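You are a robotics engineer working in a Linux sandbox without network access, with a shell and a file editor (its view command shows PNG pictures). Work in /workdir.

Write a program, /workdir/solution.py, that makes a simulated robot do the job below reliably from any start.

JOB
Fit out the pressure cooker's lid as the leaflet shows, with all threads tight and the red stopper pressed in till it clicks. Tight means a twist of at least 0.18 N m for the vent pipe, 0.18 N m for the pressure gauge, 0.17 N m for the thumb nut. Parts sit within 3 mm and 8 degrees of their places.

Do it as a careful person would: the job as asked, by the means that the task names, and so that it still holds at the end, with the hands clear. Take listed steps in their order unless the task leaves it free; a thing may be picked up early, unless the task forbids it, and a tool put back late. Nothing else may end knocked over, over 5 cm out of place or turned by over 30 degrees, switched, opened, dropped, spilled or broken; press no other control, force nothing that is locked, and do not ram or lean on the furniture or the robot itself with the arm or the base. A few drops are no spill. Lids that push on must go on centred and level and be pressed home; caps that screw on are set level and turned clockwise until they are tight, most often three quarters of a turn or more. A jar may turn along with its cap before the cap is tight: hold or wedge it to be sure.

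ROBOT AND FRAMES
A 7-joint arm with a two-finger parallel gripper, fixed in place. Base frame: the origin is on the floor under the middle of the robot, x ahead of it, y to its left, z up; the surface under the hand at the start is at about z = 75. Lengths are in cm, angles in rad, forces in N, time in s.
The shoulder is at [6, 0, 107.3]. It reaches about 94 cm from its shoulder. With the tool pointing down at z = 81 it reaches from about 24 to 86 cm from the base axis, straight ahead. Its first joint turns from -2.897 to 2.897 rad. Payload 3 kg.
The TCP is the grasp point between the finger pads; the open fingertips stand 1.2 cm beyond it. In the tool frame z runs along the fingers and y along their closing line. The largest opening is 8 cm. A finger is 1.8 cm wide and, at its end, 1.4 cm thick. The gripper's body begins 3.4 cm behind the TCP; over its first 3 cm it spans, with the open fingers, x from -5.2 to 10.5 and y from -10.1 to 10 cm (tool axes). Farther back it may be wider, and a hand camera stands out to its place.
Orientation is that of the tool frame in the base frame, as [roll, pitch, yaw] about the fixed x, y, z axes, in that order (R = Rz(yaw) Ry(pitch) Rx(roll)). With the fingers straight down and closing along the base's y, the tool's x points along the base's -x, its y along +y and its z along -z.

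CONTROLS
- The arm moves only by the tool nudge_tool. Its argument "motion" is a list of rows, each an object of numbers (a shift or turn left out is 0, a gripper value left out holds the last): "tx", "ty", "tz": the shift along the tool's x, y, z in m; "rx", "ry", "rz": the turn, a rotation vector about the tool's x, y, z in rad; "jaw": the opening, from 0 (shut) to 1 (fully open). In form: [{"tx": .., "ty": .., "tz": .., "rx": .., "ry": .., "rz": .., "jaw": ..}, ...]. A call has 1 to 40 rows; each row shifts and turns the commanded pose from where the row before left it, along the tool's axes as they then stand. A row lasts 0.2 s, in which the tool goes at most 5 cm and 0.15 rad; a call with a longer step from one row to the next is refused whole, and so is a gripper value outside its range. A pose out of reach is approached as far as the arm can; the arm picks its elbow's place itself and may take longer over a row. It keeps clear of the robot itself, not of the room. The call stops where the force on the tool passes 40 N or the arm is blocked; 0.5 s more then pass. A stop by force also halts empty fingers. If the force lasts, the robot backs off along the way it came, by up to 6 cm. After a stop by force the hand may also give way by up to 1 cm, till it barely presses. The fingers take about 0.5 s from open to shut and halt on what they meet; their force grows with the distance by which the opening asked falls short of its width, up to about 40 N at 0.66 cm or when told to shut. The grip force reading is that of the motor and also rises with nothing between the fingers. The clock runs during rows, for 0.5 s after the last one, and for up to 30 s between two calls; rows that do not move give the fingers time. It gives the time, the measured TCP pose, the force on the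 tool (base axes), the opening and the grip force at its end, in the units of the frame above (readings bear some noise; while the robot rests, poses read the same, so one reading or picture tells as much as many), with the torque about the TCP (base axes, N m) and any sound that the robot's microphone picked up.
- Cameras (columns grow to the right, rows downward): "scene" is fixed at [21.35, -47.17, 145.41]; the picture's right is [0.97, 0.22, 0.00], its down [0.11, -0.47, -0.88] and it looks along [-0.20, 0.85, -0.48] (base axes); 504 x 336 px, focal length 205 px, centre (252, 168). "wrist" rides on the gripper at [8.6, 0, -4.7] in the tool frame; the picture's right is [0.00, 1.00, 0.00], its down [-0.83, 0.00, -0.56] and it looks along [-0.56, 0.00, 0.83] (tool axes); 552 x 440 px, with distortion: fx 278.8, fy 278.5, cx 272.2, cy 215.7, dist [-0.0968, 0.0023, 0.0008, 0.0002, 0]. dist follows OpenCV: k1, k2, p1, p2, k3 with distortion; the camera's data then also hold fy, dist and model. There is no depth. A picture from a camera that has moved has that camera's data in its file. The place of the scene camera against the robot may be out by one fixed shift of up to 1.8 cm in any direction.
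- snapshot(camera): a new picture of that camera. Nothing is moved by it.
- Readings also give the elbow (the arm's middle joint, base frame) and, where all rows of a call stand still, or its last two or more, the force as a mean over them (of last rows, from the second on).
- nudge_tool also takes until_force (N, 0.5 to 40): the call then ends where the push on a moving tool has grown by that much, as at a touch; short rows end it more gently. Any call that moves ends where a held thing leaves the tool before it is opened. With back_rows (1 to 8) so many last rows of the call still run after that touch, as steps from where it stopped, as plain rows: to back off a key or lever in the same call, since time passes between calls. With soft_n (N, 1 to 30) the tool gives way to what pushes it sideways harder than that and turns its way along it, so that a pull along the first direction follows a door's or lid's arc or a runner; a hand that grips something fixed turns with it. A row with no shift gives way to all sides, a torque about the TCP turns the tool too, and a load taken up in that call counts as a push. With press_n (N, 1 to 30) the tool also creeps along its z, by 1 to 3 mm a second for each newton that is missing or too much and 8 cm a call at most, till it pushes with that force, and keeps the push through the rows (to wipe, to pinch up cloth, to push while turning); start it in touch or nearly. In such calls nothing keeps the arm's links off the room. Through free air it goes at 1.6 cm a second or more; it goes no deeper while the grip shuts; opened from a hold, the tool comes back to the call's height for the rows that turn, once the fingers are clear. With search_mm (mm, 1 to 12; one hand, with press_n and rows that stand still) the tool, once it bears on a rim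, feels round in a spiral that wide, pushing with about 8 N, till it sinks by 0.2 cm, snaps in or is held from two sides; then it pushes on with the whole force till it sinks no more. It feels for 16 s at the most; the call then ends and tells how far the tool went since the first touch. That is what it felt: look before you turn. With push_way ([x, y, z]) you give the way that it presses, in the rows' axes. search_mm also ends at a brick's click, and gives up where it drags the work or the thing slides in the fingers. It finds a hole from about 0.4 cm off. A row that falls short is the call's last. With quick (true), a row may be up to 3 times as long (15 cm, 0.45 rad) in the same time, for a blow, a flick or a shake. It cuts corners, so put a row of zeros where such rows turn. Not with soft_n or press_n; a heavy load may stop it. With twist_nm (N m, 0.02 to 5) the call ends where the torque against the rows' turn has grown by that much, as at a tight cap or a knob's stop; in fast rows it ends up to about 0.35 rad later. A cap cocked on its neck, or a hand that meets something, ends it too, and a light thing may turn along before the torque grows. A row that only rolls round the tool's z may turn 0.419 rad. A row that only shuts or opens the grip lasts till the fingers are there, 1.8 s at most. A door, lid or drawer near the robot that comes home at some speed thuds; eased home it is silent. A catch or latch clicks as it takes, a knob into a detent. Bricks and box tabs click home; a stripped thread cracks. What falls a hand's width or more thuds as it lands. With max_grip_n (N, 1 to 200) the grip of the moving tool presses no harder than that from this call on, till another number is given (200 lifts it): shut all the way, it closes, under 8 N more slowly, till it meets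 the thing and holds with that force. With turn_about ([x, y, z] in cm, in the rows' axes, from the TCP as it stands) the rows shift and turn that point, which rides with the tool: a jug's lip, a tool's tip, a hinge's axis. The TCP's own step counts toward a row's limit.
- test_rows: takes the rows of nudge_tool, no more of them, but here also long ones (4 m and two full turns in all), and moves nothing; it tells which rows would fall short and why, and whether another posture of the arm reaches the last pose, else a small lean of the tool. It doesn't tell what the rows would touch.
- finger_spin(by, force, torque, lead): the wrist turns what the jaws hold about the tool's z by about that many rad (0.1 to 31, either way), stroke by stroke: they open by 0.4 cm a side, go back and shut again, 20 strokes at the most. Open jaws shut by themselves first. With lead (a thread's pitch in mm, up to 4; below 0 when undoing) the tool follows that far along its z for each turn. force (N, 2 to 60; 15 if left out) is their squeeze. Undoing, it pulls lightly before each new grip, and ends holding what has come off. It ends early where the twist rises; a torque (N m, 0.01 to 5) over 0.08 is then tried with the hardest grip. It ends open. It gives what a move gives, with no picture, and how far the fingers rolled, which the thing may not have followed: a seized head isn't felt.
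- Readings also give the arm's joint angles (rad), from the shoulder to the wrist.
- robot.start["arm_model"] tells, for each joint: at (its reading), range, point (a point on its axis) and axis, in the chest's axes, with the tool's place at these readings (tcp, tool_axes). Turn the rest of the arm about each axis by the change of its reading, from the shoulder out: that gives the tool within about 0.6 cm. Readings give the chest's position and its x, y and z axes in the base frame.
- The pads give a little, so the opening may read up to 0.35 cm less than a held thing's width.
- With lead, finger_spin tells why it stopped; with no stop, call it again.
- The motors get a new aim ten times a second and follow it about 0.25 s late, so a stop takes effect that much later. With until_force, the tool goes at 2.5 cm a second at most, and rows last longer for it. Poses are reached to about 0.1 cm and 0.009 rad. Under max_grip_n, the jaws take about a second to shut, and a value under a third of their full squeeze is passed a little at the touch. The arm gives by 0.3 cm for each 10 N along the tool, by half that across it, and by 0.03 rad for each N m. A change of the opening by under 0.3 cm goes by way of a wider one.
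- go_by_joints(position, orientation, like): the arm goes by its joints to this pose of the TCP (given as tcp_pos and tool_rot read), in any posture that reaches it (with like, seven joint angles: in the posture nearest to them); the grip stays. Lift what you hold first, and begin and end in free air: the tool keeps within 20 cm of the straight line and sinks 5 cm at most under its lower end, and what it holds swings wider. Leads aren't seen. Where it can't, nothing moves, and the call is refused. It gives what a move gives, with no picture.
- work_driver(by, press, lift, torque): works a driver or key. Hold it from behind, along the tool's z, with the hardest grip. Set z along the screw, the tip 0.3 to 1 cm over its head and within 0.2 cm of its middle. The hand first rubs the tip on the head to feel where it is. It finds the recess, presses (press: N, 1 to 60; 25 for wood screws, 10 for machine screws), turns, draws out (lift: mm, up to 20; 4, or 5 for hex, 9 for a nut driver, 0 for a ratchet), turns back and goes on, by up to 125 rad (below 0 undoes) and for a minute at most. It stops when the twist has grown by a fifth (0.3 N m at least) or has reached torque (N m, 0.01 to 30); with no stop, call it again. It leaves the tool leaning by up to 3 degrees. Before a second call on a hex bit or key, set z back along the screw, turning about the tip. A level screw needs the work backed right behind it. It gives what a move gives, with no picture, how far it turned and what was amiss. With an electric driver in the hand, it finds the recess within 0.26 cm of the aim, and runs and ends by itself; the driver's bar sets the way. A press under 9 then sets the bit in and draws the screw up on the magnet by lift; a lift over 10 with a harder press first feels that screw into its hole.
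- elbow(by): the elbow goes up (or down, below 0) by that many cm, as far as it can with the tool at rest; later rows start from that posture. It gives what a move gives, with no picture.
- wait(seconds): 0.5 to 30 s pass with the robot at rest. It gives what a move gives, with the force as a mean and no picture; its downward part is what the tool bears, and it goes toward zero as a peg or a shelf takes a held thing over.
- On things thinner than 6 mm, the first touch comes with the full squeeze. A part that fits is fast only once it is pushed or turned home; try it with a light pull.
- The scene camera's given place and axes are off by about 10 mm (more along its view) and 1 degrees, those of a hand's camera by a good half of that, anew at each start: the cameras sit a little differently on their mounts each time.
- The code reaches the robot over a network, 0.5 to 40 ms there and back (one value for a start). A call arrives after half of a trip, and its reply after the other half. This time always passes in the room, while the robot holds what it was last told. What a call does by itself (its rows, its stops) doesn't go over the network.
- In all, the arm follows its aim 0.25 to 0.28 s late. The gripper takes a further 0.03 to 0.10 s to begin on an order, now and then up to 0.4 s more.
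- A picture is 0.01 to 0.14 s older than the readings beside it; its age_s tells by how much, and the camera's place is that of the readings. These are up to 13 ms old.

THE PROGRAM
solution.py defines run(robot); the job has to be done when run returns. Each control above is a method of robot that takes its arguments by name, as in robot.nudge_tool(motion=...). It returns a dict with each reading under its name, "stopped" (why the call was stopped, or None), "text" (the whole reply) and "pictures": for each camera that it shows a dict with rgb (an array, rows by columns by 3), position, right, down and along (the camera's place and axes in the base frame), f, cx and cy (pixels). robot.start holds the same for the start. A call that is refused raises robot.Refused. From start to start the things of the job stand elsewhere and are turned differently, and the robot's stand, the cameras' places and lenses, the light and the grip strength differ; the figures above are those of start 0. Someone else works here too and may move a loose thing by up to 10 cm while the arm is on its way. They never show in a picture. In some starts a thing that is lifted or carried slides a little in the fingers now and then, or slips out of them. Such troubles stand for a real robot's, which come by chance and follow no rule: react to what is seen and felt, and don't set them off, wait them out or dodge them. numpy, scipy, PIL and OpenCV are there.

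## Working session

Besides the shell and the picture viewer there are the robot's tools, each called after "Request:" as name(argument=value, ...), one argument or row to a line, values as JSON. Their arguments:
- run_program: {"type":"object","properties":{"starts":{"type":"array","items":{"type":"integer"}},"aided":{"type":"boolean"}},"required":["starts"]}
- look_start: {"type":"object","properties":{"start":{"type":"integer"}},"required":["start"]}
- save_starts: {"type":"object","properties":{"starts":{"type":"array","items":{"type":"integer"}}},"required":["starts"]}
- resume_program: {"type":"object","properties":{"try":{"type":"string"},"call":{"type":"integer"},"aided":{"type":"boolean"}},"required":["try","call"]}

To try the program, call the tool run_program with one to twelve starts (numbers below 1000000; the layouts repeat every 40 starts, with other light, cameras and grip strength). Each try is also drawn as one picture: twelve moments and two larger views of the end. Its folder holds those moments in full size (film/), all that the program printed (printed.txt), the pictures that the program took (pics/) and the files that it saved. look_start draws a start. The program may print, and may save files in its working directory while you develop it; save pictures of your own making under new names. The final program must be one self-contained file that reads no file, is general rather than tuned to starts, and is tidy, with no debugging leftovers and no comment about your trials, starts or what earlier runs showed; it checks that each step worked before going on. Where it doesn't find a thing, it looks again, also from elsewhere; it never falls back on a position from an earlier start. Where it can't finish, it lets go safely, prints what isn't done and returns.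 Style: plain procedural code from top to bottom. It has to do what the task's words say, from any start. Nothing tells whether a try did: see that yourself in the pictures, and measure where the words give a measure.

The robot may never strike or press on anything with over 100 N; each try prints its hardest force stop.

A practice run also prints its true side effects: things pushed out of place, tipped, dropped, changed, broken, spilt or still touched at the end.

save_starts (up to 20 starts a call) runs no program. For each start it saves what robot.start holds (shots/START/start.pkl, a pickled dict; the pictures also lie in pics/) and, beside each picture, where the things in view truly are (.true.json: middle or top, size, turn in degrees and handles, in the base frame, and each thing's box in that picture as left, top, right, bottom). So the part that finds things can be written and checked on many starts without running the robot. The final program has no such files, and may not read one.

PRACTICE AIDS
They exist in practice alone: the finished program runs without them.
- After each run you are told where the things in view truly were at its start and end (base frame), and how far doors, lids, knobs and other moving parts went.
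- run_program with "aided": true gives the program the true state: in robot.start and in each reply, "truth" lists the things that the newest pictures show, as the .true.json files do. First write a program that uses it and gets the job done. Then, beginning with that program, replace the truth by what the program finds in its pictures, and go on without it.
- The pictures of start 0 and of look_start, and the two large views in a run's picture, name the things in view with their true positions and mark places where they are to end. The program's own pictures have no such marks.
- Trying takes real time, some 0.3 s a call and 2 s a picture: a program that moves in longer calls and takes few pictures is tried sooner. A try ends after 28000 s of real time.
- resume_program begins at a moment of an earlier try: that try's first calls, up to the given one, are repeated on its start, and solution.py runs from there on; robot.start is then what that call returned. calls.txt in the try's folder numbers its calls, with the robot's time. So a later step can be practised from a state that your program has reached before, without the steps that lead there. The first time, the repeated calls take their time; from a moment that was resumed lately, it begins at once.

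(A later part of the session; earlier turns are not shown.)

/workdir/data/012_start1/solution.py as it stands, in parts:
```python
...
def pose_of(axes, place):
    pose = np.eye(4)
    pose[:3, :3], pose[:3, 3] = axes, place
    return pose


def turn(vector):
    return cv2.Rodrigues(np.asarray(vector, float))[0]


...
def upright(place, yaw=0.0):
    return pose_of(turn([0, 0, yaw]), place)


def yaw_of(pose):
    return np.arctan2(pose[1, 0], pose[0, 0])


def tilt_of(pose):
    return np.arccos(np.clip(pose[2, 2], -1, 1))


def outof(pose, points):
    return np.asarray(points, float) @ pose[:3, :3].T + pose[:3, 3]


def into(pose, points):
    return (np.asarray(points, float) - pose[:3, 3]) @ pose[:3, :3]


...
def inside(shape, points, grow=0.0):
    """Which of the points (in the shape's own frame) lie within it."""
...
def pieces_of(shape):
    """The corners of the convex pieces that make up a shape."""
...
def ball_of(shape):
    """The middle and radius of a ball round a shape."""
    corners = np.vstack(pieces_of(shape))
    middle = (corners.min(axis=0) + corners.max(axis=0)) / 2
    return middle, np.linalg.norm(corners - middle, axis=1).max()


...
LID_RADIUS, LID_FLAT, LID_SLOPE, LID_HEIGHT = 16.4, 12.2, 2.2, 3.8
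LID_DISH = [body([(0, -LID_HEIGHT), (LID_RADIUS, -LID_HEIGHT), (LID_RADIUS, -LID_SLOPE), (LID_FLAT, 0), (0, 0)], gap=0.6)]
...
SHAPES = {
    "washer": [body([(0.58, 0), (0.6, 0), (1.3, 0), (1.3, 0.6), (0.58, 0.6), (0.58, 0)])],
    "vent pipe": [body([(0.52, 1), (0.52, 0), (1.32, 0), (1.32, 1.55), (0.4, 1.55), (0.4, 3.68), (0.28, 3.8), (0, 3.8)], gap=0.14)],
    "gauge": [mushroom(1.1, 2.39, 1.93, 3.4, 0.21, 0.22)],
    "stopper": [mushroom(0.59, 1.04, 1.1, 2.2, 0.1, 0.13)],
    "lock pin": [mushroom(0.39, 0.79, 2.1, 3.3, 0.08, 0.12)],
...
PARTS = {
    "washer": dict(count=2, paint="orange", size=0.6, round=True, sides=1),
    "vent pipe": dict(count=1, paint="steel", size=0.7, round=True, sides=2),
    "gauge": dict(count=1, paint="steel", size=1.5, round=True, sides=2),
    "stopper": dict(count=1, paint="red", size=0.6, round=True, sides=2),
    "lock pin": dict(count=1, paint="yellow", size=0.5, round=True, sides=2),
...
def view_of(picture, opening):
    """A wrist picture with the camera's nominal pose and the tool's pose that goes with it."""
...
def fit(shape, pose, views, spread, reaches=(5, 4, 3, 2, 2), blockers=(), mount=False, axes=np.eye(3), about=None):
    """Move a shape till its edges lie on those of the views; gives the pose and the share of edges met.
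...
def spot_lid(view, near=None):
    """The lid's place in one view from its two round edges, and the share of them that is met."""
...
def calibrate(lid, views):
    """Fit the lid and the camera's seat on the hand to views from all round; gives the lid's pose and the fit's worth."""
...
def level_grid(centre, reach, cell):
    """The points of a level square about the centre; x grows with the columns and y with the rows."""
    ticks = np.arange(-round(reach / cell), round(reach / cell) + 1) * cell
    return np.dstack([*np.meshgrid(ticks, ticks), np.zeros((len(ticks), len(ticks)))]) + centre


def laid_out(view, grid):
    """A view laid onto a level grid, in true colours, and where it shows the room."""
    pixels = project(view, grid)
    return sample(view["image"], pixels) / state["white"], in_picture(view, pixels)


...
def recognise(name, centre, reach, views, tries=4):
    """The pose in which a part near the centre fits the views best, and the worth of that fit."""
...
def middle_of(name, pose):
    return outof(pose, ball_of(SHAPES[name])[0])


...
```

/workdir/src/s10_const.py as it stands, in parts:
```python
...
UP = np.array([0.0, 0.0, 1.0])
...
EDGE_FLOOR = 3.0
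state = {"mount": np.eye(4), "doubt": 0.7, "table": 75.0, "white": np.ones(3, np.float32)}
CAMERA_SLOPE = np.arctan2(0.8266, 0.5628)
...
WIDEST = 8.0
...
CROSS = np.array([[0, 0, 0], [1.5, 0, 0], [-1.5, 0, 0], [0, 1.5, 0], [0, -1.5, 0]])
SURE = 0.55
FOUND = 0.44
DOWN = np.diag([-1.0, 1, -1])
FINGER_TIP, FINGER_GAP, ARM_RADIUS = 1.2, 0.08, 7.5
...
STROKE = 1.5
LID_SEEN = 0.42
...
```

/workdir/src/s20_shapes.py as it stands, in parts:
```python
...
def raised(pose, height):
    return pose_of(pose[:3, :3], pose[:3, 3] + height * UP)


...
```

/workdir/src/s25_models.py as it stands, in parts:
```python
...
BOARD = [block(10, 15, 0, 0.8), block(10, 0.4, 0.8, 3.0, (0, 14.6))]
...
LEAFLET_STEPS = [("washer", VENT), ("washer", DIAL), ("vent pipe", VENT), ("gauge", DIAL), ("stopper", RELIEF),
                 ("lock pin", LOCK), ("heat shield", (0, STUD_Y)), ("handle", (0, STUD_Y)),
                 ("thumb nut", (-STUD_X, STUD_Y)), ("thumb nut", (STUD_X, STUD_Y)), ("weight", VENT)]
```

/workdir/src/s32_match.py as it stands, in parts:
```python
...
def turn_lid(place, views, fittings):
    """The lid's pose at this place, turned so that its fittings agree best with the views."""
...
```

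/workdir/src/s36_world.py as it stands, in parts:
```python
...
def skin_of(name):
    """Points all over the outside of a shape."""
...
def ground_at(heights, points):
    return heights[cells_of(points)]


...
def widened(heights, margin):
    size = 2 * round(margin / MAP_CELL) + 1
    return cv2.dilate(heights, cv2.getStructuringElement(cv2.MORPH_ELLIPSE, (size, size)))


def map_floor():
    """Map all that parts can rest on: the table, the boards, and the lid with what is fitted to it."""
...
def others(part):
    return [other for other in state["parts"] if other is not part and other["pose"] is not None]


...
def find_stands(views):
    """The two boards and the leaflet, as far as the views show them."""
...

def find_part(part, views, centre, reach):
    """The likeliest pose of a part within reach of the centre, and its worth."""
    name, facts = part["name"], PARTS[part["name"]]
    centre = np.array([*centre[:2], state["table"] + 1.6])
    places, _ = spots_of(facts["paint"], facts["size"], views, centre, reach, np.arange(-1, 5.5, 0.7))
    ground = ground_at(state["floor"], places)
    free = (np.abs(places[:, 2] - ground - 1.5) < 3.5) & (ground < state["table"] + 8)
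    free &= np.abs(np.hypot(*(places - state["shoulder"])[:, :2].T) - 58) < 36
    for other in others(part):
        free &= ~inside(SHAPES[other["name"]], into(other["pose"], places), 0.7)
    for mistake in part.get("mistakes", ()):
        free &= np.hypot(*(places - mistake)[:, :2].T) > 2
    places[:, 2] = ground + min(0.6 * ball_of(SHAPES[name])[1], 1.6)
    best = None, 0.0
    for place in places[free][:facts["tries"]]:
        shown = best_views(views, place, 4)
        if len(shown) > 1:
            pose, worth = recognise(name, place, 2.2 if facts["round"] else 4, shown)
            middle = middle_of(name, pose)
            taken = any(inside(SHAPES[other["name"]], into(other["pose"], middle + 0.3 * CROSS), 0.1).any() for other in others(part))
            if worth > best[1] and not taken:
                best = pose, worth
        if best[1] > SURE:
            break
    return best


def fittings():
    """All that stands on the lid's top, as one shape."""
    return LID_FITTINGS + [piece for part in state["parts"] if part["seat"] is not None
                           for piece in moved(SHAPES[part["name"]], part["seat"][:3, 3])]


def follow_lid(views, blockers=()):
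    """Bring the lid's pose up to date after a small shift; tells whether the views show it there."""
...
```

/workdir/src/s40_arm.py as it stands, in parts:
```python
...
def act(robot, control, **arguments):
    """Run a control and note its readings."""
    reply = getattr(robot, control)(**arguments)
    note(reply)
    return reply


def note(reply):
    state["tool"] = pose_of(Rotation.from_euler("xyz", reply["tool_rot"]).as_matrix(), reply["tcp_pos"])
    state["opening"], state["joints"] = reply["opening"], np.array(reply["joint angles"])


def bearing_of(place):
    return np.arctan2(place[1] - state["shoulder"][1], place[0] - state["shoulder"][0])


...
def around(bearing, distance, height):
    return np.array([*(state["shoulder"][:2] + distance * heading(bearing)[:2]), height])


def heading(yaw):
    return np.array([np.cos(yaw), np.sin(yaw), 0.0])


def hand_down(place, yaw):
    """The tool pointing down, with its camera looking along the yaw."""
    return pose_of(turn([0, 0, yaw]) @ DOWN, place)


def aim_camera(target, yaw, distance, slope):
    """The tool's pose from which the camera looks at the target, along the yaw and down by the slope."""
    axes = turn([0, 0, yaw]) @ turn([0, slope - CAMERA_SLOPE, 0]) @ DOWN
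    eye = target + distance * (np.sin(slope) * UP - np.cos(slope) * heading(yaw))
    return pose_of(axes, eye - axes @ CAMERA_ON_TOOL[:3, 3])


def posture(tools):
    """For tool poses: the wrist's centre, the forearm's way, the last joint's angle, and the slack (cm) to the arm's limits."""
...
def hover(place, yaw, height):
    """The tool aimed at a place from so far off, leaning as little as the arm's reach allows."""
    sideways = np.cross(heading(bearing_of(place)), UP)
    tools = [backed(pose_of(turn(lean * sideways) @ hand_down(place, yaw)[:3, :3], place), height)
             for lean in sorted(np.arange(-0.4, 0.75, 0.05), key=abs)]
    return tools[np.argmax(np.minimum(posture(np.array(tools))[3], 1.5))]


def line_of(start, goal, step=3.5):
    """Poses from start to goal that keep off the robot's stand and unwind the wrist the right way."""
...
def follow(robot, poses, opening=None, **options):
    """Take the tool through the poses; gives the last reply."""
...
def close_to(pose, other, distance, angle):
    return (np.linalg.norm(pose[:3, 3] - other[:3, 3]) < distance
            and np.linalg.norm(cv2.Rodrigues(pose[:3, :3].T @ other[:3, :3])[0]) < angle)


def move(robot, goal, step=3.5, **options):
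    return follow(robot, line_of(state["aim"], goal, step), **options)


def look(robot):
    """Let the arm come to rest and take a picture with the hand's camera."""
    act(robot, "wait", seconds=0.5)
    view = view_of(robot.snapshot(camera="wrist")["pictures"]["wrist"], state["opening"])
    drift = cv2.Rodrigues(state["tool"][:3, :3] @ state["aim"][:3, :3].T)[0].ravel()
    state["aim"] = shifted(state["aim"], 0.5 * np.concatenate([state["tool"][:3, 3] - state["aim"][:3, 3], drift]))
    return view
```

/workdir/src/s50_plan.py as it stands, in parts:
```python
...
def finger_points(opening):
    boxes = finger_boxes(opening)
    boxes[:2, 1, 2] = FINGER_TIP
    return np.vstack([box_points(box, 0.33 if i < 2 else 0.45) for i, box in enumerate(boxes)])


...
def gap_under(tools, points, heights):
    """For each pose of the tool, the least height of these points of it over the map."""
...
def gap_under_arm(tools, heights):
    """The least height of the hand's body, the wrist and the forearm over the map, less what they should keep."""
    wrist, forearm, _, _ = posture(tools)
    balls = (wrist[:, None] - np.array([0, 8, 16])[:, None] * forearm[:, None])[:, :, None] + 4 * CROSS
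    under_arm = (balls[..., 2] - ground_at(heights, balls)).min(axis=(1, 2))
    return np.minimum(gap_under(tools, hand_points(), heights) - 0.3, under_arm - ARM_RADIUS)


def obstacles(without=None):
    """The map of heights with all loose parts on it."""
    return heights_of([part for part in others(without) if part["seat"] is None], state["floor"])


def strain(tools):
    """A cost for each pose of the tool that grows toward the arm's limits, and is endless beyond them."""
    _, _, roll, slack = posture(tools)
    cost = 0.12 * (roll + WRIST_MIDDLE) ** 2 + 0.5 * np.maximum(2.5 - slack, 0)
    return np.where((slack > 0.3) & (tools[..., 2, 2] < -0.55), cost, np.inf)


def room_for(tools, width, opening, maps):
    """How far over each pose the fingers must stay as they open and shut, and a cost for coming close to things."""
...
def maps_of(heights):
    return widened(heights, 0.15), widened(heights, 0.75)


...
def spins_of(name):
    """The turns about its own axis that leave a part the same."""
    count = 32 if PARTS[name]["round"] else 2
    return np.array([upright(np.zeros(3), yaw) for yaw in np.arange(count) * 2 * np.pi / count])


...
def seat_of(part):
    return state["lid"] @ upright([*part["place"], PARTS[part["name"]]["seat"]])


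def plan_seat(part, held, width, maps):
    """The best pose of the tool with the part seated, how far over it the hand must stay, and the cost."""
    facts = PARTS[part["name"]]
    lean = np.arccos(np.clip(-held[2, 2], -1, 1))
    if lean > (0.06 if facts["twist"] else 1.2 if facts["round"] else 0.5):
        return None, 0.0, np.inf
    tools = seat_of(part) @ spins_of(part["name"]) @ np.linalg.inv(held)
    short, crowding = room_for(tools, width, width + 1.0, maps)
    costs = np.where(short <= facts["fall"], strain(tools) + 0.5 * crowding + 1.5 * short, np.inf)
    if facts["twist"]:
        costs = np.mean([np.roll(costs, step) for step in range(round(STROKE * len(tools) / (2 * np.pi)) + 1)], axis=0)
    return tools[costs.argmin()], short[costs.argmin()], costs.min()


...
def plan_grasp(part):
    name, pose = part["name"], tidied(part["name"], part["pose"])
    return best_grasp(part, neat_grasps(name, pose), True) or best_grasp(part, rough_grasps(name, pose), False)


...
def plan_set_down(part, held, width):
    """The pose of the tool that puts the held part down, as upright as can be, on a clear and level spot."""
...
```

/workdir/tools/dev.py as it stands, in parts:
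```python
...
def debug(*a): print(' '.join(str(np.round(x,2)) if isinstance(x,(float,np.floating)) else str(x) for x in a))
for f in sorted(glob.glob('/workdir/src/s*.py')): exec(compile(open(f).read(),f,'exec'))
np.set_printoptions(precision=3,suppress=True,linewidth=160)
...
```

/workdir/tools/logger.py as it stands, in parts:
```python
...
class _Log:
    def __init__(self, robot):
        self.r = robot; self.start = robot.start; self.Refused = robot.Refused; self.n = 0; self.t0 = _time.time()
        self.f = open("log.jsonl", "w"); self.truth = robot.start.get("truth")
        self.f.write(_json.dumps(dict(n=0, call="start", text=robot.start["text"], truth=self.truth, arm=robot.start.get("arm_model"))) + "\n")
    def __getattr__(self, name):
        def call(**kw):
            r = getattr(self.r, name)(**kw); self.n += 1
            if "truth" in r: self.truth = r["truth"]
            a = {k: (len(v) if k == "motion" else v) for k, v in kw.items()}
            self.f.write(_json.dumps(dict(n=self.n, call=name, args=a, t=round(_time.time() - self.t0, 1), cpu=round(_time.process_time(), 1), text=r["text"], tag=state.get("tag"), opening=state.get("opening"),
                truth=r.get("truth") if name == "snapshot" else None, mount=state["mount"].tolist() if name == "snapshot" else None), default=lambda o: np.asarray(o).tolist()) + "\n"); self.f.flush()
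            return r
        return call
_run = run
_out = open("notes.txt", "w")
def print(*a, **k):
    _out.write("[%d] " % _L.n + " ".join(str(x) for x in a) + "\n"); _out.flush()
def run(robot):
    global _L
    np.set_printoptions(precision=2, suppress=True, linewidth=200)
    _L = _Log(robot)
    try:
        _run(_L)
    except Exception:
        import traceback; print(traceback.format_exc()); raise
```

```bash
cd /workdir; 
python - <<'E'
s=open('src/s50_plan.py').read()
s=s.replace('''def plan_seat(part, held, width, maps):''','''def plan_seat(part, held, width, maps, near=None):''')
s=s.replace('''    return tools[costs.argmin()], short[costs.argmin()], costs.min()
''','''    if near is not None:
        costs += 0.3 * Rotation.from_matrix(near[:3, :3].T @ tools[:, :3, :3]).magnitude()
    return tools[costs.argmin()], short[costs.argmin()], costs.min()
''')
s+='''

def lifts_for(tools, opening):
    """How far each pose of the tool must be raised to pass well over everything, with what it holds."""
    grip = state["grip"]
    heights = widened(obstacles(grip and grip["part"]), 1.2)
    points = np.vstack([finger_points(round(span, 1)) for span in (opening, state["opening"])])
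    if grip:
        points = np.vstack([points, outof(grip["held"], skin_of(grip["part"]["name"])[::15])])
    return np.maximum(np.maximum(1.3 - gap_under(tools, points, heights), 0.8 - gap_under_arm(tools, heights)), 0)


def route_to(goal, opening):
    """Poses that lead to the goal through free air: straight up, across, and straight down."""
    line = np.array([state["aim"], *line_of(state["aim"], goal, 3.0)])
    apart = np.abs(np.subtract.outer(*[np.arange(len(line))] * 2))
    lifts = np.max(lifts_for(line, opening) - 1.6 * np.maximum(apart - 1, 0), axis=1).clip(0)
    up, down = (np.linspace(0, lift, int(np.ceil(lift / 2.5)) + 1) for lift in lifts[[0, -1]])
    return ([raised(line[0], lift) for lift in up[1:]] + [raised(pose, lift) for pose, lift in zip(line, lifts)]
            + [raised(goal, lift) for lift in down[::-1]])
'''
open('src/s50_plan.py','w').write(s)
s=open('src/s10_const.py').read()
s=s.replace('''"white": np.ones(3, np.float32)}''','''"white": np.ones(3, np.float32),
         "lid": None, "stands": [], "parts": [], "grip": None}''')
s+='''GRIP_FORCE, THREAD_LEAD, TWIST_MARGIN = 25, 1.5, 0.06
LID_VIEWS = [(0, 27, 66), (-1.6, 21, 56), (-0.5, 19, 46), (0.7, 21, 62), (1.8, 19, 48), (3.0, 22, 60)]
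TABLE_VIEWS = [(0, 50), (-26, 50), (-52, 50), (-46, 76), (-27, 76), (-9, 76), (9, 76), (27, 76), (46, 76), (52, 50), (26, 50)]
'''
open('src/s10_const.py','w').write(s)
s=open('src/s40_arm.py').read()
s=s.replace('''state["opening"], state["joints"] = reply["opening"], np.array(reply["joint angles"])''','''state["opening"], state["elbow"] = reply["opening"], np.array(reply["elbow"])''')
s=s.replace('''    drift = cv2''','''    if state["grip"]:
        corners = [outof(state["grip"]["held"], piece) for piece in pieces_of(SHAPES[state["grip"]["part"]["name"]])]
        view["held"] = np.array([[some.min(axis=0), some.max(axis=0)] for some in corners])
    drift = cv2''')
s+='''

def set_jaws(robot, opening, **options):
    return act(robot, "nudge_tool", motion=[{"jaw": float(np.clip(opening / WIDEST, 0, 1))}], **options)


def raise_elbow(robot):
    """Bring the elbow back over the line from shoulder to wrist, if it has wandered."""
    aside = heading(bearing_of(posture(state["tool"])[0]) + np.pi / 2)
    if abs((state["elbow"] - state["shoulder"]) @ aside) > 4:
        try:
            act(robot, "elbow", by=20)
        except robot.Refused:
            pass
'''
open('src/s40_arm.py','w').write(s)
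E
cat > src/s60_look.py <<'E'


# ---------------------------------------------------------------- going and looking

def lost_grip():
    return state["grip"] is not None and state["opening"] < 0.5


def travel(robot, goal, opening=None):
    """Take the tool to the goal through free air; tells whether it got there with what it holds."""
    for _ in range(3):
        follow(robot, route_to(goal, opening or state["opening"]), opening)
        if lost_grip():
            return False
        raise_elbow(robot)
        if close_to(state["tool"], goal, 0.6, 0.04):
            return True
        debug("fell short", goal[:3, 3], state["tool"][:3, 3], np.round(posture(goal)[2:], 2))  # DEV
    return False


def look_from(robot, tools):
    """Pictures from these poses of the tool, each raised as far as the things below call for."""
    views, opening = [], None if state["grip"] else WIDEST
    for tool, lift in zip(tools, lifts_for(np.array(tools), opening or state["opening"])):
        travel(robot, raised(tool, lift), opening)
        views.append(look(robot))
    return views


def look_round(robot, place, height, count=3):
    """Pictures of a place from several sides, with the tool so far from it."""
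    rolls = np.arange(-1.4, 3.1, 0.2)
    tools = np.array([hover(place, bearing_of(place) + roll, height) for roll in rolls])
    costs = 0.3 * lifts_for(tools, WIDEST) + np.minimum(strain(tools), 5)
    away = np.abs(rolls + posture(state["aim"])[2])
    rounds = [np.arange(count)[::way] * 6 + first for first in range(len(rolls) - 6 * (count - 1)) for way in (1, -1)]
    return look_from(robot, tools[min(rounds, key=lambda picks: costs[picks].sum() + 0.4 * away[picks[0]])])


def survey(robot, swing=0.0):
    """Pictures that cover the table on both sides of the lid."""
    bearings = [(bearing_of(state["lid"][:3, 3]) + np.radians(angle + swing), distance) for angle, distance in TABLE_VIEWS]
    return look_from(robot, [aim_camera(around(bearing, distance, state["table"]), bearing, 38, np.radians(70))
                             for bearing, distance in bearings])


def views_of_lid(robot, count=None):
    middle = state["lid"][:3, 3] + 0.7 * UP
    return look_from(robot, [aim_camera(middle, bearing_of(middle) + roll, distance, np.radians(slope))
                             for roll, distance, slope in LID_VIEWS[:count]])


def measure_lid(robot, view):
    """Find the lid, and use it to learn the camera's true seat, the light's colour and the table's height."""
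    ahead = bearing_of(state["tool"][:3, 3])
    for swing in (0, 0.6, -0.6, 0.2, 1.2, -1.2, -0.2):
        lid, support = spot_lid(view)
        if support > LID_SEEN:
            state["lid"] = lid
            map_floor()
            views = views_of_lid(robot)
            lid, support = calibrate(lid, views)
            debug("calibrated", support, lid[:3, 3], np.degrees(yaw_of(lid)))  # DEV
            if support > LID_SEEN:
                colours = np.vstack([laid_out(view, level_grid(lid[:3, 3], 12, 0.5))[0].reshape(-1, 3) for view in views])
                colours = colours[(colours.min(axis=1) > 30) & (colours.max(axis=1) < 235)]
                state.update(lid=lid, table=lid[2, 3] - LID_HEIGHT, doubt=0.25, white=np.median(colours / colours[:, 1:2], axis=0))
                map_floor()
                return views
            state["mount"] = np.eye(4)
        move(robot, aim_camera(around(ahead + swing, 54, state["table"]), ahead + swing, 42, np.radians(70)))
        view = look(robot)
    return None


def find_lid_again(robot):
    """Look for a lid that is no longer where it was."""
    for _ in range(3):
        middle = state["lid"][:3, 3]
        views = look_from(robot, [aim_camera(middle, bearing_of(middle) + roll, 34, np.radians(68)) for roll in (-0.4, 0.6, 1.6)])
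        lid, support = max((spot_lid(view) for view in views), key=lambda item: item[1])
        lid[2, 3] = middle[2]
        lid, _ = fit(LID_DISH, lid, views, [2, 2, 1e-3, 1e-4, 1e-4, 1e-4], (8, 6, 4, 3))
        if support > 0.3:
            state["lid"] = turn_lid(lid[:3, 3], views, fittings())
            if follow_lid(views):
                return True
    return False


def take_stock(robot, lid_views):
    """Find the boards, the leaflet and the parts."""
    views = survey(robot)
    state["stands"] = find_stands(views)
    map_floor()
    known = [outof(state["lid"], np.vstack(pieces_of(LID_DISH)))]
    known += [outof(stand["pose"], np.vstack(pieces_of(BOARD))) for stand in state["stands"] if stand["name"] != "leaflet"]
    for part in sorted(state["parts"], key=lambda part: list(PARTS).index(part["name"])):
        part["pose"], worth = find_part(part, lid_views + views, state["lid"][:3, 3], 62)
        debug("found", part["name"], worth, part["pose"] is not None and middle_of(part["name"], part["pose"]))  # DEV
        if worth > SURE:
            known.append(part["pose"][None, :3, 3])
    state["top"] = cv2.convexHull(np.vstack(known)[:, :2].astype(np.float32))


def locate(robot, part):
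    """Measure a part's pose from close by; where it is gone, search round there and then the whole table."""
    name, part["mistakes"] = part["name"], []
    for attempt in range(7):
        if part["pose"] is None:
            views = survey(robot, (0, 9, -9)[attempt % 3])
            state["stands"] = find_stands(views)
            map_floor()
            part["pose"], worth = find_part(part, views, state["lid"][:3, 3], 62)
            debug("surveyed for", name, worth)  # DEV
            if part["pose"] is None:
                continue
        place = middle_of(name, part["pose"])
        place[2] = min(place[2], ground_at(state["floor"], place) + ball_of(SHAPES[name])[0][2] + 0.3)
        views = look_round(robot, place, 9.5 if PARTS[name]["round"] else 12)
        pose, worth = recognise(name, place, 2.0, views)
        debug("close", name, worth, middle_of(name, pose), np.degrees(tilt_of(pose)))  # DEV
        if worth > FOUND and not taken(part, pose):
            part["pose"] = pose
            return True
        part["mistakes"].append(place)
        wider = look_from(robot, [aim_camera(place, bearing_of(place) + roll, 30, np.radians(68)) for roll in (1.6, 0.6, -0.4)])
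        part["pose"], worth = find_part(part, wider + views, place, 24)
        debug("nearby", name, worth)  # DEV
        if worth < FOUND:
            part["pose"] = None
    return False


def held_as_seen(grip, view):
    """The held part's pose in the tool's frame, put right where the view shows that it has slid."""
    name, tool = grip["part"]["name"], view["tool"]
    view = {key: value for key, value in view.items() if key not in ("held", "free")}
    kept, support = fit(SHAPES[name], tool @ grip["held"], [view], [0.02, 0.02, 0.02, 1e-3, 1e-3, 1e-3], (3, 2), axes=tool[:3, :3])
    slides = [pose_of(turn([0, lean, 0]), [aside, 0, along])
              for lean, aside, along in itertools.product((0, -0.25, 0.25), (0, -0.3, 0.3), (0, 0.35, 0.7))]
    slid, better = max((fit(SHAPES[name], tool @ slide @ grip["held"], [view], [0.3, 0.02, 0.3, 1e-3, 0.2, 1e-3],
                            (6, 4, 3, 2, 2), axes=tool[:3, :3]) for slide in slides), key=lambda item: item[1])
    _d = np.linalg.inv(tool) @ slid  # DEV
    debug("held", name, support, better, _d[:3, 3] - grip["held"][:3, 3], np.degrees(cv2.Rodrigues(_d[:3, :3] @ grip["held"][:3, :3].T)[0].ravel()))  # DEV
    return np.linalg.inv(tool) @ slid if better > support + 0.1 else grip["held"]


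def inspect(robot, part):
    """Look for a part on its seat; gives its pose in the seat's frame, or None if it is not seen there."""
    name, facts = part["name"], PARTS[part["name"]]
    views = look_round(robot, middle_of(name, seat_of(part)), 8 if facts["round"] else 11, 2)
    if not follow_lid(views, [(SHAPES[name], seat_of(part))]) and not find_lid_again(robot):
        return None
    behind = [(LID_DISH + fittings(), state["lid"])]
    pose, support = max((fit(SHAPES[name], raised(seat_of(part), height), views, [0.3, 0.3, 0.5, 0.1, 0.1, 0.05], (5, 4, 3, 2, 2), behind)
                         for height in np.arange(0, facts["mouth"] - facts["seat"] + 0.2, 0.3)), key=lambda item: item[1])
    offset = np.linalg.inv(seat_of(part)) @ pose
    debug("inspect", name, support, offset[:3, 3], np.degrees(tilt_of(offset)), np.degrees(yaw_of(offset)))  # DEV
    part["pose"] = pose if support > FOUND else seat_of(part)
    return offset if support > FOUND and np.hypot(*offset[:2, 3]) < 0.5 else None
E
cat > src/s70_work.py <<'E'


# ---------------------------------------------------------------- handling the parts

def let_go(robot, margin=1.0):
    """Open the fingers a little and draw them up."""
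    grip, state["grip"] = state["grip"], None
    grip["part"]["pose"] = state["tool"] @ grip["held"]
    set_jaws(robot, grip["width"] + margin)
    move(robot, raised(state["aim"], 3), 0.5, until_force=6)


def pick_up(robot, part):
    """Grasp a part that has just been measured and lift it clear; tells whether it is in the hand."""
    grasp = plan_grasp(part)
    debug("grasp", grasp and (grasp["neat"], grasp["direct"], outof(grasp["held"], [0, 0, PARTS[part["name"]]["grips"][0][0]]), round(180 - np.degrees(tilt_of(grasp["held"]))), round(180 - np.degrees(tilt_of(grasp["tool"]))), grasp["opening"], np.round(posture(grasp["tool"])[2:], 2)))  # DEV
    if grasp is None:
        return False
    tool = grasp["tool"]
    if not travel(robot, raised(tool, 3.5), grasp["opening"]):
        part["failed"].append(tool)
        return False
    support = fit(SHAPES[part["name"]], part["pose"], [look(robot)], [0.1, 0.1, 0.1, 0.03, 0.03, 0.03], (3, 2))[1]
    debug("still there", support)  # DEV
    if support < 0.3:
        part["failed"].append(tool)
        return False
    move(robot, tool, 0.35, until_force=4)
    state["grip"] = {**grasp, "part": part}
    if close_to(state["tool"], tool, 0.35, 0.04):
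        set_jaws(robot, 0, max_grip_n=GRIP_FORCE)
        slip = (np.linalg.inv(state["tool"]) @ tool @ grasp["held"] - grasp["held"])[:3, 3]
        state["grip"]["held"] = pose_of(grasp["held"][:3, :3], grasp["held"][:3, 3] + slip * [1, 0, 1])
        debug("gripped", state["opening"], grasp["width"], slip)  # DEV
        if abs(state["opening"] + 0.1 - grasp["width"]) < 0.3 or state["opening"] > 0.5 and not grasp["neat"]:
            reply = move(robot, raised(state["aim"], 2.5), 0.5, until_force=8)
            if not reply["stopped"] and not lost_grip():
                return True
    debug("pick failed", state["tool"][:3, 3] - tool[:3, 3], state["opening"])  # DEV
    part["failed"].append(tool)
    let_go(robot, grasp["opening"] - grasp["width"])
    return False


def set_down(robot):
    """Put the held part on a clear spot, as upright as can be, to take it up anew."""
    grip = state["grip"]
    tool = plan_set_down(grip["part"], grip["held"], grip["width"])
    debug("set down", tool is not None and (tool[:3, 3], round(np.degrees(tilt_of(tool @ grip["held"]))), round(180 - np.degrees(tilt_of(tool))), np.round(posture(tool)[2:], 2)))  # DEV
    if tool is None or not travel(robot, raised(tool, 2)):
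        below = outof(state["aim"] @ grip["held"], skin_of(grip["part"]["name"]))
        tool = raised(state["aim"], -np.min(below[:, 2] - ground_at(obstacles(grip["part"]), below)))
    if not lost_grip():
        move(robot, raised(tool, -0.1), 0.2, until_force=3)
    let_go(robot, 1.4)


def line_up(robot, part):
    """Hold the part over its seat by what the camera shows of both; gives the tool's pose there and how far to stay over it."""
    grip, facts, tool = state["grip"], PARTS[part["name"]], None
    for _ in range(5):
        better, short, cost = plan_seat(part, grip["held"], grip["width"], maps_of(obstacles(part)), tool)
        if np.isinf(cost):
            return None
        if tool is not None and close_to(better, tool, 0.4, 0.05):
            debug("lined up", better[:3, 3] - tool[:3, 3], short)  # DEV
            return better, short
        tool = better
        if not travel(robot, raised(tool, facts["mouth"] - facts["seat"] + 2.2)):
            return None
        view = look(robot)
        grip["held"] = held_as_seen(grip, view)
        if not follow_lid([view]):
            if not find_lid_again(robot):
                return None
            tool = None
    return None


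def feel_for_hole(robot):
    down = state["aim"][:3, :3].T @ -UP
    act(robot, "nudge_tool", motion=[{}] * 4, press_n=6, search_mm=3, push_way=down.tolist())
    state["aim"] = state["tool"]


def slide_home(robot, part, tool, short):
    """Lower the held part along its guide; tells whether it went in."""
    facts = PARTS[part["name"]]
    entry = facts["mouth"] - facts["seat"]
    move(robot, raised(tool, entry + 0.5), 0.5, until_force=3)
    for searched in range(4):
        here = state["aim"][2, 3] - tool[2, 3]
        move(robot, raised(state["aim"], (short or -0.15) - here), 0.15, until_force=4, soft_n=1)
        state["aim"], height = state["tool"], state["tool"][2, 3] - tool[2, 3]
        debug("slid to", height, state["tool"][:2, 3] - tool[:2, 3])  # DEV
        if lost_grip() or height < short + 0.25:
            break
        if height > entry - 0.4:
            if searched > 1:
                return False
            feel_for_hole(robot)
            debug("felt", state["tool"][:3, 3] - tool[:3, 3])  # DEV
            if state["tool"][2, 3] - tool[2, 3] < short + 0.25:
                break
    return True


def screw_tight(robot, part, tool):
    """Turn the part down its thread, stroke by stroke, till it bears the twist; tells whether it did."""
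    twist = PARTS[part["name"]]["twist"] + TWIST_MARGIN
    set_jaws(robot, 0, max_grip_n=200)
    for _ in range(50):
        reply = act(robot, "finger_spin", by=STROKE, force=15, torque=twist, lead=THREAD_LEAD)
        state["aim"] = state["tool"]
        debug("spin", state["tool"][:3, 3] - tool[:3, 3], yaw_of(state["tool"]) - yaw_of(tool), reply["clock"], reply["stopped"])  # DEV
        if reply["stopped"]:
            return "twist" in reply["stopped"]
        move(robot, pose_of(tool[:3, :3], [*tool[:2, 3], state["tool"][2, 3]]))
    return False


def insert(robot, part):
    """Bring the held part onto its seat and let go; tells whether it got that far."""
    facts = PARTS[part["name"]]
    for _ in range(3):
        found = line_up(robot, part)
        if found is None:
            return False
        tool, short = found
        entry = facts["mouth"] - facts["seat"]
        if facts["twist"]:
            move(robot, raised(tool, entry + 0.5), 0.5, until_force=3)
            move(robot, raised(tool, -0.1), 0.12, until_force=3, soft_n=1)
            debug("on thread", state["tool"][:3, 3] - tool[:3, 3])  # DEV
            part["tight"] = screw_tight(robot, part, tool)
        elif not slide_home(robot, part, tool, short):
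            continue
        let_go(robot)
        return True
    return False


def press_home(robot, part, force):
    """Press on the top of a part with the shut fingers; gives what was heard."""
    top = np.vstack(pieces_of(SHAPES[part["name"]]))[:, 2].max()
    tools = seat_of(part) @ spins_of("stopper") @ pose_of(DOWN, (top + FINGER_TIP) * UP)
    short, crowding = room_for(tools, 0, 0, maps_of(obstacles(part)))
    tool = tools[np.argmin(strain(tools) + 10 * short + crowding)]
    above = part["pose"][2, 3] - seat_of(part)[2, 3] + 1.0
    if not travel(robot, raised(tool, above), 0.01):
        return ""
    heard = move(robot, raised(tool, -0.4), 0.15, until_force=4)["text"]
    heard += act(robot, "nudge_tool", motion=[{}] * 8, press_n=force)["text"]
    debug("pressed", state["tool"][:3, 3] - tool[:3, 3], [l for l in heard.split("\n") if "heard" in l or "force" in l])  # DEV
    state["aim"] = state["tool"]
    move(robot, raised(state["aim"], 3), 1)
    return heard


def seated(offset):
    return offset is not None and np.hypot(*offset[:2, 3]) < 0.25 and abs(offset[2, 3]) < 0.25 and tilt_of(offset) < 0.1


def fit_part(robot, part):
    """One step of the leaflet; tells whether the part ends on its seat."""
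    for _ in range(9):
        checkpoint(part)  # DEV
        if not locate(robot, part):
            return False
        if not pick_up(robot, part):
            continue
        if not (state["grip"]["direct"] and insert(robot, part)):
            set_down(robot)
            continue
        offset = inspect(robot, part)
        if offset is not None and part["name"] == "stopper":
            press_home(robot, part, 15)
            offset = inspect(robot, part)
        if seated(offset):
            part["seat"] = upright(offset[:3, 3] + [*part["place"], PARTS[part["name"]]["seat"]])
            map_floor()
            return True
    return False


def run(robot):
    note(robot.start)
    state["aim"] = state["tool"]
    state["shoulder"] = np.add(robot.start["chest position"], robot.start["arm_model"]["point"][0])
    state["parts"] = [{"name": name, "place": place, "pose": None, "seat": None, "failed": []} for name, place in LEAFLET_STEPS]
    if not resumed():  # DEV
        lid_views = measure_lid(robot, view_of(robot.start["pictures"]["wrist"], state["opening"]))
        if lid_views is None:
            print("Not done: the lid was not found, so no part is fitted.")
            return
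        take_stock(robot, lid_views)
    for part in state["parts"]:
        if part["seat"] is None and not fit_part(robot, part):
            break
    travel(robot, hand_down(state["lid"][:3, 3] + 22 * UP, bearing_of(state["lid"][:3, 3])), WIDEST)
    missing = [part["name"] for part in state["parts"] if part["seat"] is None]
    print("Not fitted: " + ", ".join(missing) + "." if missing else "All parts are fitted.")
E
python - <<'E'
s=open('/workdir/src/s36_world.py').read()
s=s.replace('''            middle = middle_of(name, pose)
            taken = any(inside(SHAPES[other["name"]], into(other["pose"], middle + 0.3 * CROSS), 0.1).any() for other in others(part))
            if worth > best[1] and not taken:''','''            if worth > best[1] and not taken(part, pose):''')
s=s.replace('''def find_part(''','''def taken(part, pose):
    """Whether another part is known to be where this one would be."""
    points = middle_of(part["name"], pose) + 0.3 * CROSS
    return any(inside(SHAPES[other["name"]], into(other["pose"], points), 0.1).any() for other in others(part))


def find_part(''')
open('/workdir/src/s36_world.py','w').write(s)
s=open('/workdir/tools/logger.py').read()
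s=s.replace('''_run = run''','''import pickle as _pickle, base64 as _b64, zlib as _zlib
_RESUME = None
def debug(*a):
    print(*[np.round(x, 2) if isinstance(x, (float, np.floating)) else x for x in a])
def checkpoint(part):
    state["tag"] = part["name"]; print("=====", part["name"], "t", round(_time.time() - _L.t0), "clock", _L.clock)
    _pickle.dump({k: v for k, v in state.items() if k != "floor"}, open("state_%04d.pkl" % _L.n, "wb"))
def resumed():
    if _RESUME is None: return False
    state.update(_pickle.loads(_zlib.decompress(_b64.b64decode(_RESUME)))); map_floor(); return True
_run = run''').replace("self.n = 0;","self.n = 0; self.clock = 0;").replace("self.n += 1","self.n += 1; self.clock = r.get('clock', self.clock)")
s=s.replace("        _run(_L)\n","        _run(_L); print('END t', round(_time.time() - _L.t0), 'cpu', round(_time.process_time()), 'clock', _L.clock)\n")
open('/workdir/tools/logger.py','w').write(s)
E
cat > tools/build.py <<'E'
"""build.py [state.pkl [extra.py]] : development build with the logger"""
import sys,glob,base64,zlib
s=''.join(open(f).read() for f in sorted(glob.glob('/workdir/src/s*.py')))
if len(sys.argv)>2: s+='\n\n'+open(sys.argv[2]).read()
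l=open('/workdir/tools/logger.py').read()
if len(sys.argv)>1 and sys.argv[1]!='-': l=l.replace('_RESUME = None','_RESUME = %r'%base64.b64encode(zlib.compress(open(sys.argv[1],'rb').read())).decode())
open('/workdir/solution.py','w').write(s+l);compile(s+l,'solution','exec')
E
python tools/build.py; python -m pyflakes solution.py 2>&1 | head
```

```text
python3.13: No module named pyflakes
```

Request:
run_program(
  starts=[10],
  aided=true,
)

```text
start 10: the program ran to its end; ended at 2216 s after 853 calls; force stops 0; side effects: none; picture: runs/013_start10/film.png
truly, at the start (base frame, cm): cooker lid middle [51.8, 3.8, 78.4], turned -94.0 degrees; fibre washer middle [42.0, 39.0, 77.0], turned -90.0 degrees; fibre washer middle [42.0, 30.0, 77.0], turned -90.0 degrees; valve weight middle [35.1, 49.3, 76.5], turned -167.0 degrees; lock pin middle [71.5, 30.8, 76.6], turned -177.0 degrees; heat shield middle [50.0, -27.5, 77.2], turned -94.0 degrees; lid handle middle [36.1, -34.4, 77.5], turned -94.0 degrees; vent pipe middle [55.8, 51.5, 76.9], turned 74.0 degrees; pressure gauge middle [46.2, 50.2, 76.7], turned -25.0 degrees; safety stopper middle [35.0, 24.3, 76.1], turned -126.0 degrees; thumb nut middle [41.6, -18.6, 76.5], turned -29.0 degrees; thumb nut middle [55.0, -26.5, 76.5], turned -85.0 degrees; valve board middle [53.0, 34.5, 76.5], turned -90.0 degrees
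truly, at the end (base frame, cm): cooker lid middle [51.8, 4.0, 78.4], turned -95.0 degrees; fibre washer middle [58.1, 9.7, 79.5], turned -127.0 degrees; valve weight middle [58.1, 9.7, 83.3], turned 140.0 degrees; lock pin middle [44.3, -0.4, 80.5], turned -173.0 degrees; heat shield middle [50.9, 4.1, 79.2], turned -95.0 degrees; lid handle middle [50.8, 4.0, 82.1], turned -95.0 degrees; vent pipe middle [58.1, 9.6, 81.7], turned -23.0 degrees; pressure gauge middle [57.1, -2.7, 81.5], turned -48.0 degrees; safety stopper middle [45.1, 9.6, 80.0], turned -148.0 degrees; thumb nut middle [50.3, -2.1, 81.2], turned -16.0 degrees; thumb nut middle [51.3, 10.2, 81.3], turned 156.0 degrees; valve board middle [53.0, 34.5, 76.5], turned -90.0 degrees; cooker lid leaflet middle [87.7, -5.0, 88.3], turned -74.0 degrees; handle board middle [53.0, -27.9, 76.5], turned -95.0 degrees
```

```bash
cd /workdir; cut -c1-200 runs/013_start10/notes.txt | awk '/spin/{c++; if(c<5||c%8==0||/twist/)print; next}{c=0;print}' | head -190
```

```text
[18] calibrated 0.66 [51.85  3.85 78.74] -93.31
[51] found heat shield 0.6 [ 50.04 -27.48  77.13]
[51] found handle 0.63 [ 36.1  -34.52  77.14]
[51] found weight 0.68 [35.07 49.22 76.49]
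[51] found stopper 0.78 [34.93 24.27 76.1 ]
[51] found washer 0.73 [41.93 29.98 76.98]
[51] found washer 0.65 [41.99 38.97 76.96]
[51] found gauge 0.76 [46.14 50.1  76.73]
[51] found lock pin 0.57 [71.41 30.86 76.62]
[51] found thumb nut 0.66 [ 54.97 -26.44  76.47]
[51] found thumb nut 0.66 [ 41.7  -18.66  76.48]
[51] found vent pipe 0.5 [55.82 51.41 76.92]
[51] ===== washer t 95 clock 73.1
[60] close washer 0.81 [42.05 30.02 76.96] 0.31
[60] grasp (True, np.True_, array([0. , 0. , 0.9]), 0, 0, 4.0, array([-0.79,  6.2 ]))
[63] still there 0.8
[65] gripped 2.54 2.6 [ 0.06 -0.    0.01]
[69] held washer 0.73 0.76 [-0.15 -0.01  0.06] [-0.   -0.23 -0.  ]
[69] lid 0.6 [0.01 0.01 0.  ] 0.02
[69] lined up [ 0.01 -0.01  0.  ] 0.07
[71] slid to 0.1 [-0.07  0.02]
[79] lid 0.67 [0. 0. 0.] 0.03
[79] inspect washer 0.81 [-0.05 -0.02  0.02] 0.84 -0.0
[79] ===== washer t 128 clock 145.9
[88] close washer 0.8 [42.04 39.01 76.96] 0.21
[88] grasp (True, np.True_, array([0. , 0. , 0.9]), 0, 0, 4.0, array([-0.79,  8.24]))
[91] still there 0.8
[93] gripped 2.51 2.6 [-0.08  0.05  0.01]
[97] held washer 0.74 0.76 [-0.12 -0.01  0.03] [-0.   -0.38 -0.  ]
[97] lid 0.64 [-0.03 -0.02  0.  ] -0.21
[97] lined up [-0.05  0.01  0.  ] 0.07
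[99] slid to 0.11 [0.01 0.04]
[107] lid 0.7 [ 0.   -0.02  0.  ] 0.08
[107] inspect washer 0.8 [-0.05  0.07  0.01] 0.43 0.0
[107] ===== vent pipe t 155 clock 191.8
[117] close vent pipe 0.59 [55.83 51.55 76.84] 0.64
[117] grasp (True, np.True_, array([0. , 0. , 0.6]), 0, 0, 4.02, array([-0.79,  7.98]))
[120] still there 0.62
[122] gripped 2.44 2.62 [ 0.11 -0.06  0.06]
[126] held vent pipe 0.63 0.66 [-0.09 -0.   -0.01] [-0.   -0.52  0.  ]
[126] lid 0.58 [0.04 0.07 0.  ] 0.14
[126] lined up [ 0.05 -0.03  0.  ] 0.0
[128] on thread [-0.   -0.01  0.47]
[130] spin [ 0.01 -0.08  0.72] -1.5 238.1 None
[132] spin [ 0.14 -0.09  0.73] -1.5 248.9 None
[134] spin [ 0.17 -0.08  0.64] -1.51 259.7 None
[136] spin [ 0.11 -0.11  0.67] -1.5 270.7 None
[144] spin [ 0.11 -0.08  0.59] -1.49 313.6 None
[160] spin [-0.11 -0.07  0.38] -1.5 410.8 None
[176] spin [ 0.03 -0.06  0.26] -1.5 510.0 None
[192] spin [0.27 0.02 0.19] -1.5 605.9 None
[208] spin [-0.11 -0.01  0.11] -1.5 701.9 None
[224] spin [0.04 0.01 0.07] -1.5 798.2 None
[237] lid 0.7 [-0.25 -0.09  0.  ] -1.22
[237] inspect vent pipe 0.65 [-0.02  0.04 -0.01] 0.52 -0.0
[237] ===== gauge t 636 clock 835.0
[249] close gauge 0.83 [46.22 50.18 76.66] 0.65
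[249] grasp (True, np.True_, array([0.  , 0.  , 0.25]), 0, 0, 6.18, array([-0.79, 12.04]))
[252] still there 0.82
[254] gripped 4.72 4.78 [-0.08 -0.02 -0.16]
[259] held gauge 0.72 0.74 [ 0.03  0.   -0.07] [-0.    0.24  0.  ]
[259] lid 0.65 [-0.05 -0.08  0.  ] -0.03
[259] lined up [-0.08  0.05  0.  ] 0.0
[261] on thread [-0.08 -0.06  0.5 ]
[263] spin [-0.13  0.02  0.56] 4.78 884.3 None
[265] spin [-0.06  0.03  0.54] 4.78 895.4 None
[267] spin [-0.05 -0.    0.57] 4.78 906.5 None
[269] spin [-0.04 -0.    0.58] 4.78 917.7 None
[277] spin [-0.01  0.01  0.39] 4.79 962.8 None
[287] spin [-0.06  0.01  0.17] -0.55 1027.2 the twist at the wrist rose to the torque asked for
[295] lid 0.67 [ 0.02 -0.03  0.  ] -0.11
[295] inspect gauge 0.77 [ 0.06 -0.02  0.03] 0.85 0.0
[295] ===== stopper t 798 clock 1036.9
[304] close stopper 0.85 [35.05 24.32 76.11] 1.47
[304] grasp (True, np.True_, array([0.  , 0.  , 0.75]), 0, 0, 3.48, array([-0.79,  2.96]))
[307] still there 0.88
[309] gripped 1.97 2.08 [ 0.   -0.03 -0.  ]
[313] held stopper 0.71 0.76 [-0.04  0.   -0.02] [ 0.    0.37 -0.  ]
[313] lid 0.63 [-0.04  0.08  0.  ] -0.15
[313] lined up [0.1  0.05 0.  ] 0.0
[315] slid to 0.83 [0.05 0.07]
[316] felt [-0.03  0.03  0.05]
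[324] lid 0.72 [-0.01  0.01  0.  ] 0.05
[324] inspect stopper 0.9 [ 0.05 -0.08  0.11] 3.05 0.03
[327] pressed [ 0.11 -0.05  0.18] ['contact_force: [-1.3, 0.1, 0.8]', 'grasp_force: 25.8', "stopped in row 9: the force on the tool changed by as much as was asked; the commanded pose now lies on the 
[334] lid 0.72 [ 0.02 -0.04  0.  ] -0.01
[334] inspect stopper 0.92 [ 0.06 -0.09  0.1 ] 3.69 0.05
[334] ===== lock pin t 840 clock 1102.2
[345] close lock pin 0.71 [71.54 30.8  76.58] 0.83
[345] grasp (True, np.True_, array([0. , 0. , 0.6]), 0, 0, 2.98, array([-0.2 ,  7.53]))
[348] still there 0.77
[350] gripped 1.52 1.58 [-0.11 -0.06 -0.02]
[354] held lock pin 0.72 0.82 [-0.03 -0.   -0.03] [ 0.   -2.57  0.  ]
[354] lid 0.66 [-0.02  0.01  0.  ] -0.01
[354] lined up [ 0.09  0.1  -0.03] 0.12
[356] slid to 0.45 [-0.02 -0.05]
[357] slid to 0.13 [-0.03 -0.02]
[365] lid 0.65 [-0.02 -0.02  0.  ] 0.09
[365] inspect lock pin 0.89 [ 0.02 -0.01  0.05] 1.08 0.0
[365] ===== heat shield t 872 clock 1153.6
[376] close heat shield 0.71 [ 50.   -27.48  77.14] 0.7
[376] grasp (True, np.True_, array([0. , 0. , 0.9]), 0, 0, 3.96, array([-2.06,  7.91]))
[379] still there 0.9
[381] gripped 3.14 3.16 [0.1  0.04 0.12]
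[385] held heat shield 0.73 0.83 [ 0.03 -0.   -0.08] [-0.    0.34 -0.04]
[385] lid 0.58 [0.01 0.02 0.  ] 0.15
[385] lined up [ 0.02  0.01 -0.08] 0.0
[387] slid to 0.09 [ 0.03 -0.02]
[395] lid 0.62 [0.04 0.01 0.  ] -0.1
[395] inspect heat shield 0.84 [-0.03  0.04  0.03] 0.67 -0.01
[395] ===== handle t 907 clock 1207.5
[404] close handle 0.67 [ 36.09 -34.4   77.42] 0.14
[404] grasp (True, np.True_, array([0.  , 0.  , 0.25]), 0, 0, 7.9, array([-0.78,  6.52]))
[407] still there 0.68
[409] gripped 6.58 6.5 [-0.07 -0.08  0.04]
[413] held handle 0.75 0.76 [ 0.01  0.   -0.03] [ 0.02 -0.06 -0.02]
[413] lid 0.69 [ 0.02 -0.03 -0.  ] -0.1
[413] lined up [-0.04 -0.01 -0.  ] 0.0
[415] slid to 0.02 [0.05 0.01]
[423] lid 0.68 [-0.02  0.03 -0.  ] 0.07
[423] inspect handle 0.68 [-0.03  0.04  0.  ] 0.15 -0.03
[423] ===== thumb nut t 942 clock 1257.5
[434] close thumb nut 0.72 [ 55.01 -26.47  76.45] 1.18
[434] grasp (True, np.True_, array([0. , 0. , 0.6]), 0, 0, 3.6999999999999997, array([-0.79,  8.85]))
[437] still there 0.83
[439] gripped 2.2 2.3 [-0.17  0.01 -0.04]
[440] set down (array([ 55.6 , -25.93,  77.04]), 0, 0, array([-0.87,  8.94]))
[444] ===== thumb nut t 962 clock 1294.7
[453] close thumb nut 0.71 [ 55.82 -25.74  76.45] 0.92
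[453] grasp (True, np.True_, array([0. , 0. , 0.6]), 0, 0, 3.6999999999999997, array([-0.79,  8.98]))
[456] still there 0.81
[458] gripped 2.21 2.3 [ 0.09  0.09 -0.01]
[462] held thumb nut 0.81 0.81 [ 0.   -0.   -0.04] [-0.   -0.12  0.  ]
[462] lid 0.53 [-0.  0. -0.] 0.11
[462] lined up [-0.01 -0.   -0.  ] 0.0
[464] on thread [-0.02  0.02  0.58]
[466] spin [ 0.16 -0.    0.56] -1.5 1338.7 None
[468] spin [ 0.17 -0.    0.51] -1.5 1349.2 None
[470] spin [0.17 0.02 0.49] -1.5 1359.8 None
[472] spin [0.14 0.03 0.42] -1.5 1370.3 None
[480] spin [ 0.09 -0.08  0.34] -1.5 1412.7 None
[496] spin [ 0.07 -0.05  0.19] -1.49 1498.5 None
[512] lid 0.59 [ 0.18  0.11 -0.  ] -0.14
[512] inspect thumb nut 0.71 [ 0.02 -0.02  0.14] 0.56 -0.0
[512] ===== thumb nut t 1279 clock 1544.9
[521] close thumb nut 0.73 [ 41.74 -18.77  76.47] 0.9
[521] grasp (True, np.True_, array([0. , 0. , 0.6]), 0, 0, 3.6999999999999997, array([-0.79,  3.65]))
[524] still there 0.84
[526] gripped 2.24 2.3 [-0.04  0.01  0.04]
[531] held thumb nut 0.78 0.8 [ 0.04 -0.   -0.02] [-0.    0.14 -0.  ]
[531] lid 0.6 [-0.04 -0.07  0.  ] 0.25
[531] lined up [-0.04  0.03  0.  ] 0.0
[533] on thread [-0.03 -0.04  1.27]
[535] spin [-0.04 -0.02  1.23] -1.5 1589.8 None
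[537] spin [-0.08  0.02  1.21] -1.5 1600.4 None
[539] spin [-0.14 -0.05  1.19] -1.5 1610.9 None
[541] spin [-0.14 -0.11  1.15] -1.5 1621.4 None
[549] spin [-0.02  0.04  1.18] -1.5 1663.8 None
[565] spin [-0.01  0.02  0.97] -1.5 1749.1 None
[581] spin [-0.03  0.03  0.93] -1.5 1834.1 None
[585] spin [-0.03 -0.01  0.81] -0.63 1862.2 the twist at the wrist rose to the torque asked for
[593] lid 0.62 [-0.03  0.05  0.  ] -0.18
[593] inspect thumb nut 0.72 [-0.03  0.01 -0.02] 1.95 0.01
[593] ===== weight t 1843 clock 1872.2
[605] close weight 0.72 [35.18 49.29 76.45] 0.11
[605] grasp (True, np.True_, array([0.  , 0.  , 0.25]), 0, 0, 4.6, array([-0.79,  9.4 ]))
[608] still there 0.72
[610] gripped 3.16 3.2 [ 0.01  0.06 -0.05]
[614] held weight 0.74 0.74 [-0.04 -0.   -0.02] [-0.   -0.03  0.  ]
[614] lid 0.63 [0.05 0.04 0.  ] 0.11
[614] lined up [ 0.03 -0.04 -0.  ] 0.0
[616] slid to 0.43 [-0.   -0.01]
[617] slid to 0.42 [-0.01 -0.02]
[618] slid to 0.43 [-0.01 -0.02]
[619] slid to 0.42 [-0.01 -0.02]
[627] lid 0.61 [0.   0.01 0.  ] -0.03
[627] inspect weight 0.74 [-0.    0.03  0.47] 0.23 -0.0
[627] ===== weight t 1904 clock 1928.0
[636] close weight 0.66 [58.16  9.7  83.24] 0.27
[645] nearby weight 0.0
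[680] surveyed for weight 0.0
[715] surveyed for weight 0.0
[750] surveyed for weight 0.0
[785] surveyed for weight 0.0
[819] surveyed for weight 0.0
[852] surveyed for weight 0.0
[853] Not fitted: weight.
[853] END t 2157 cpu 117 clock 2216.2
```

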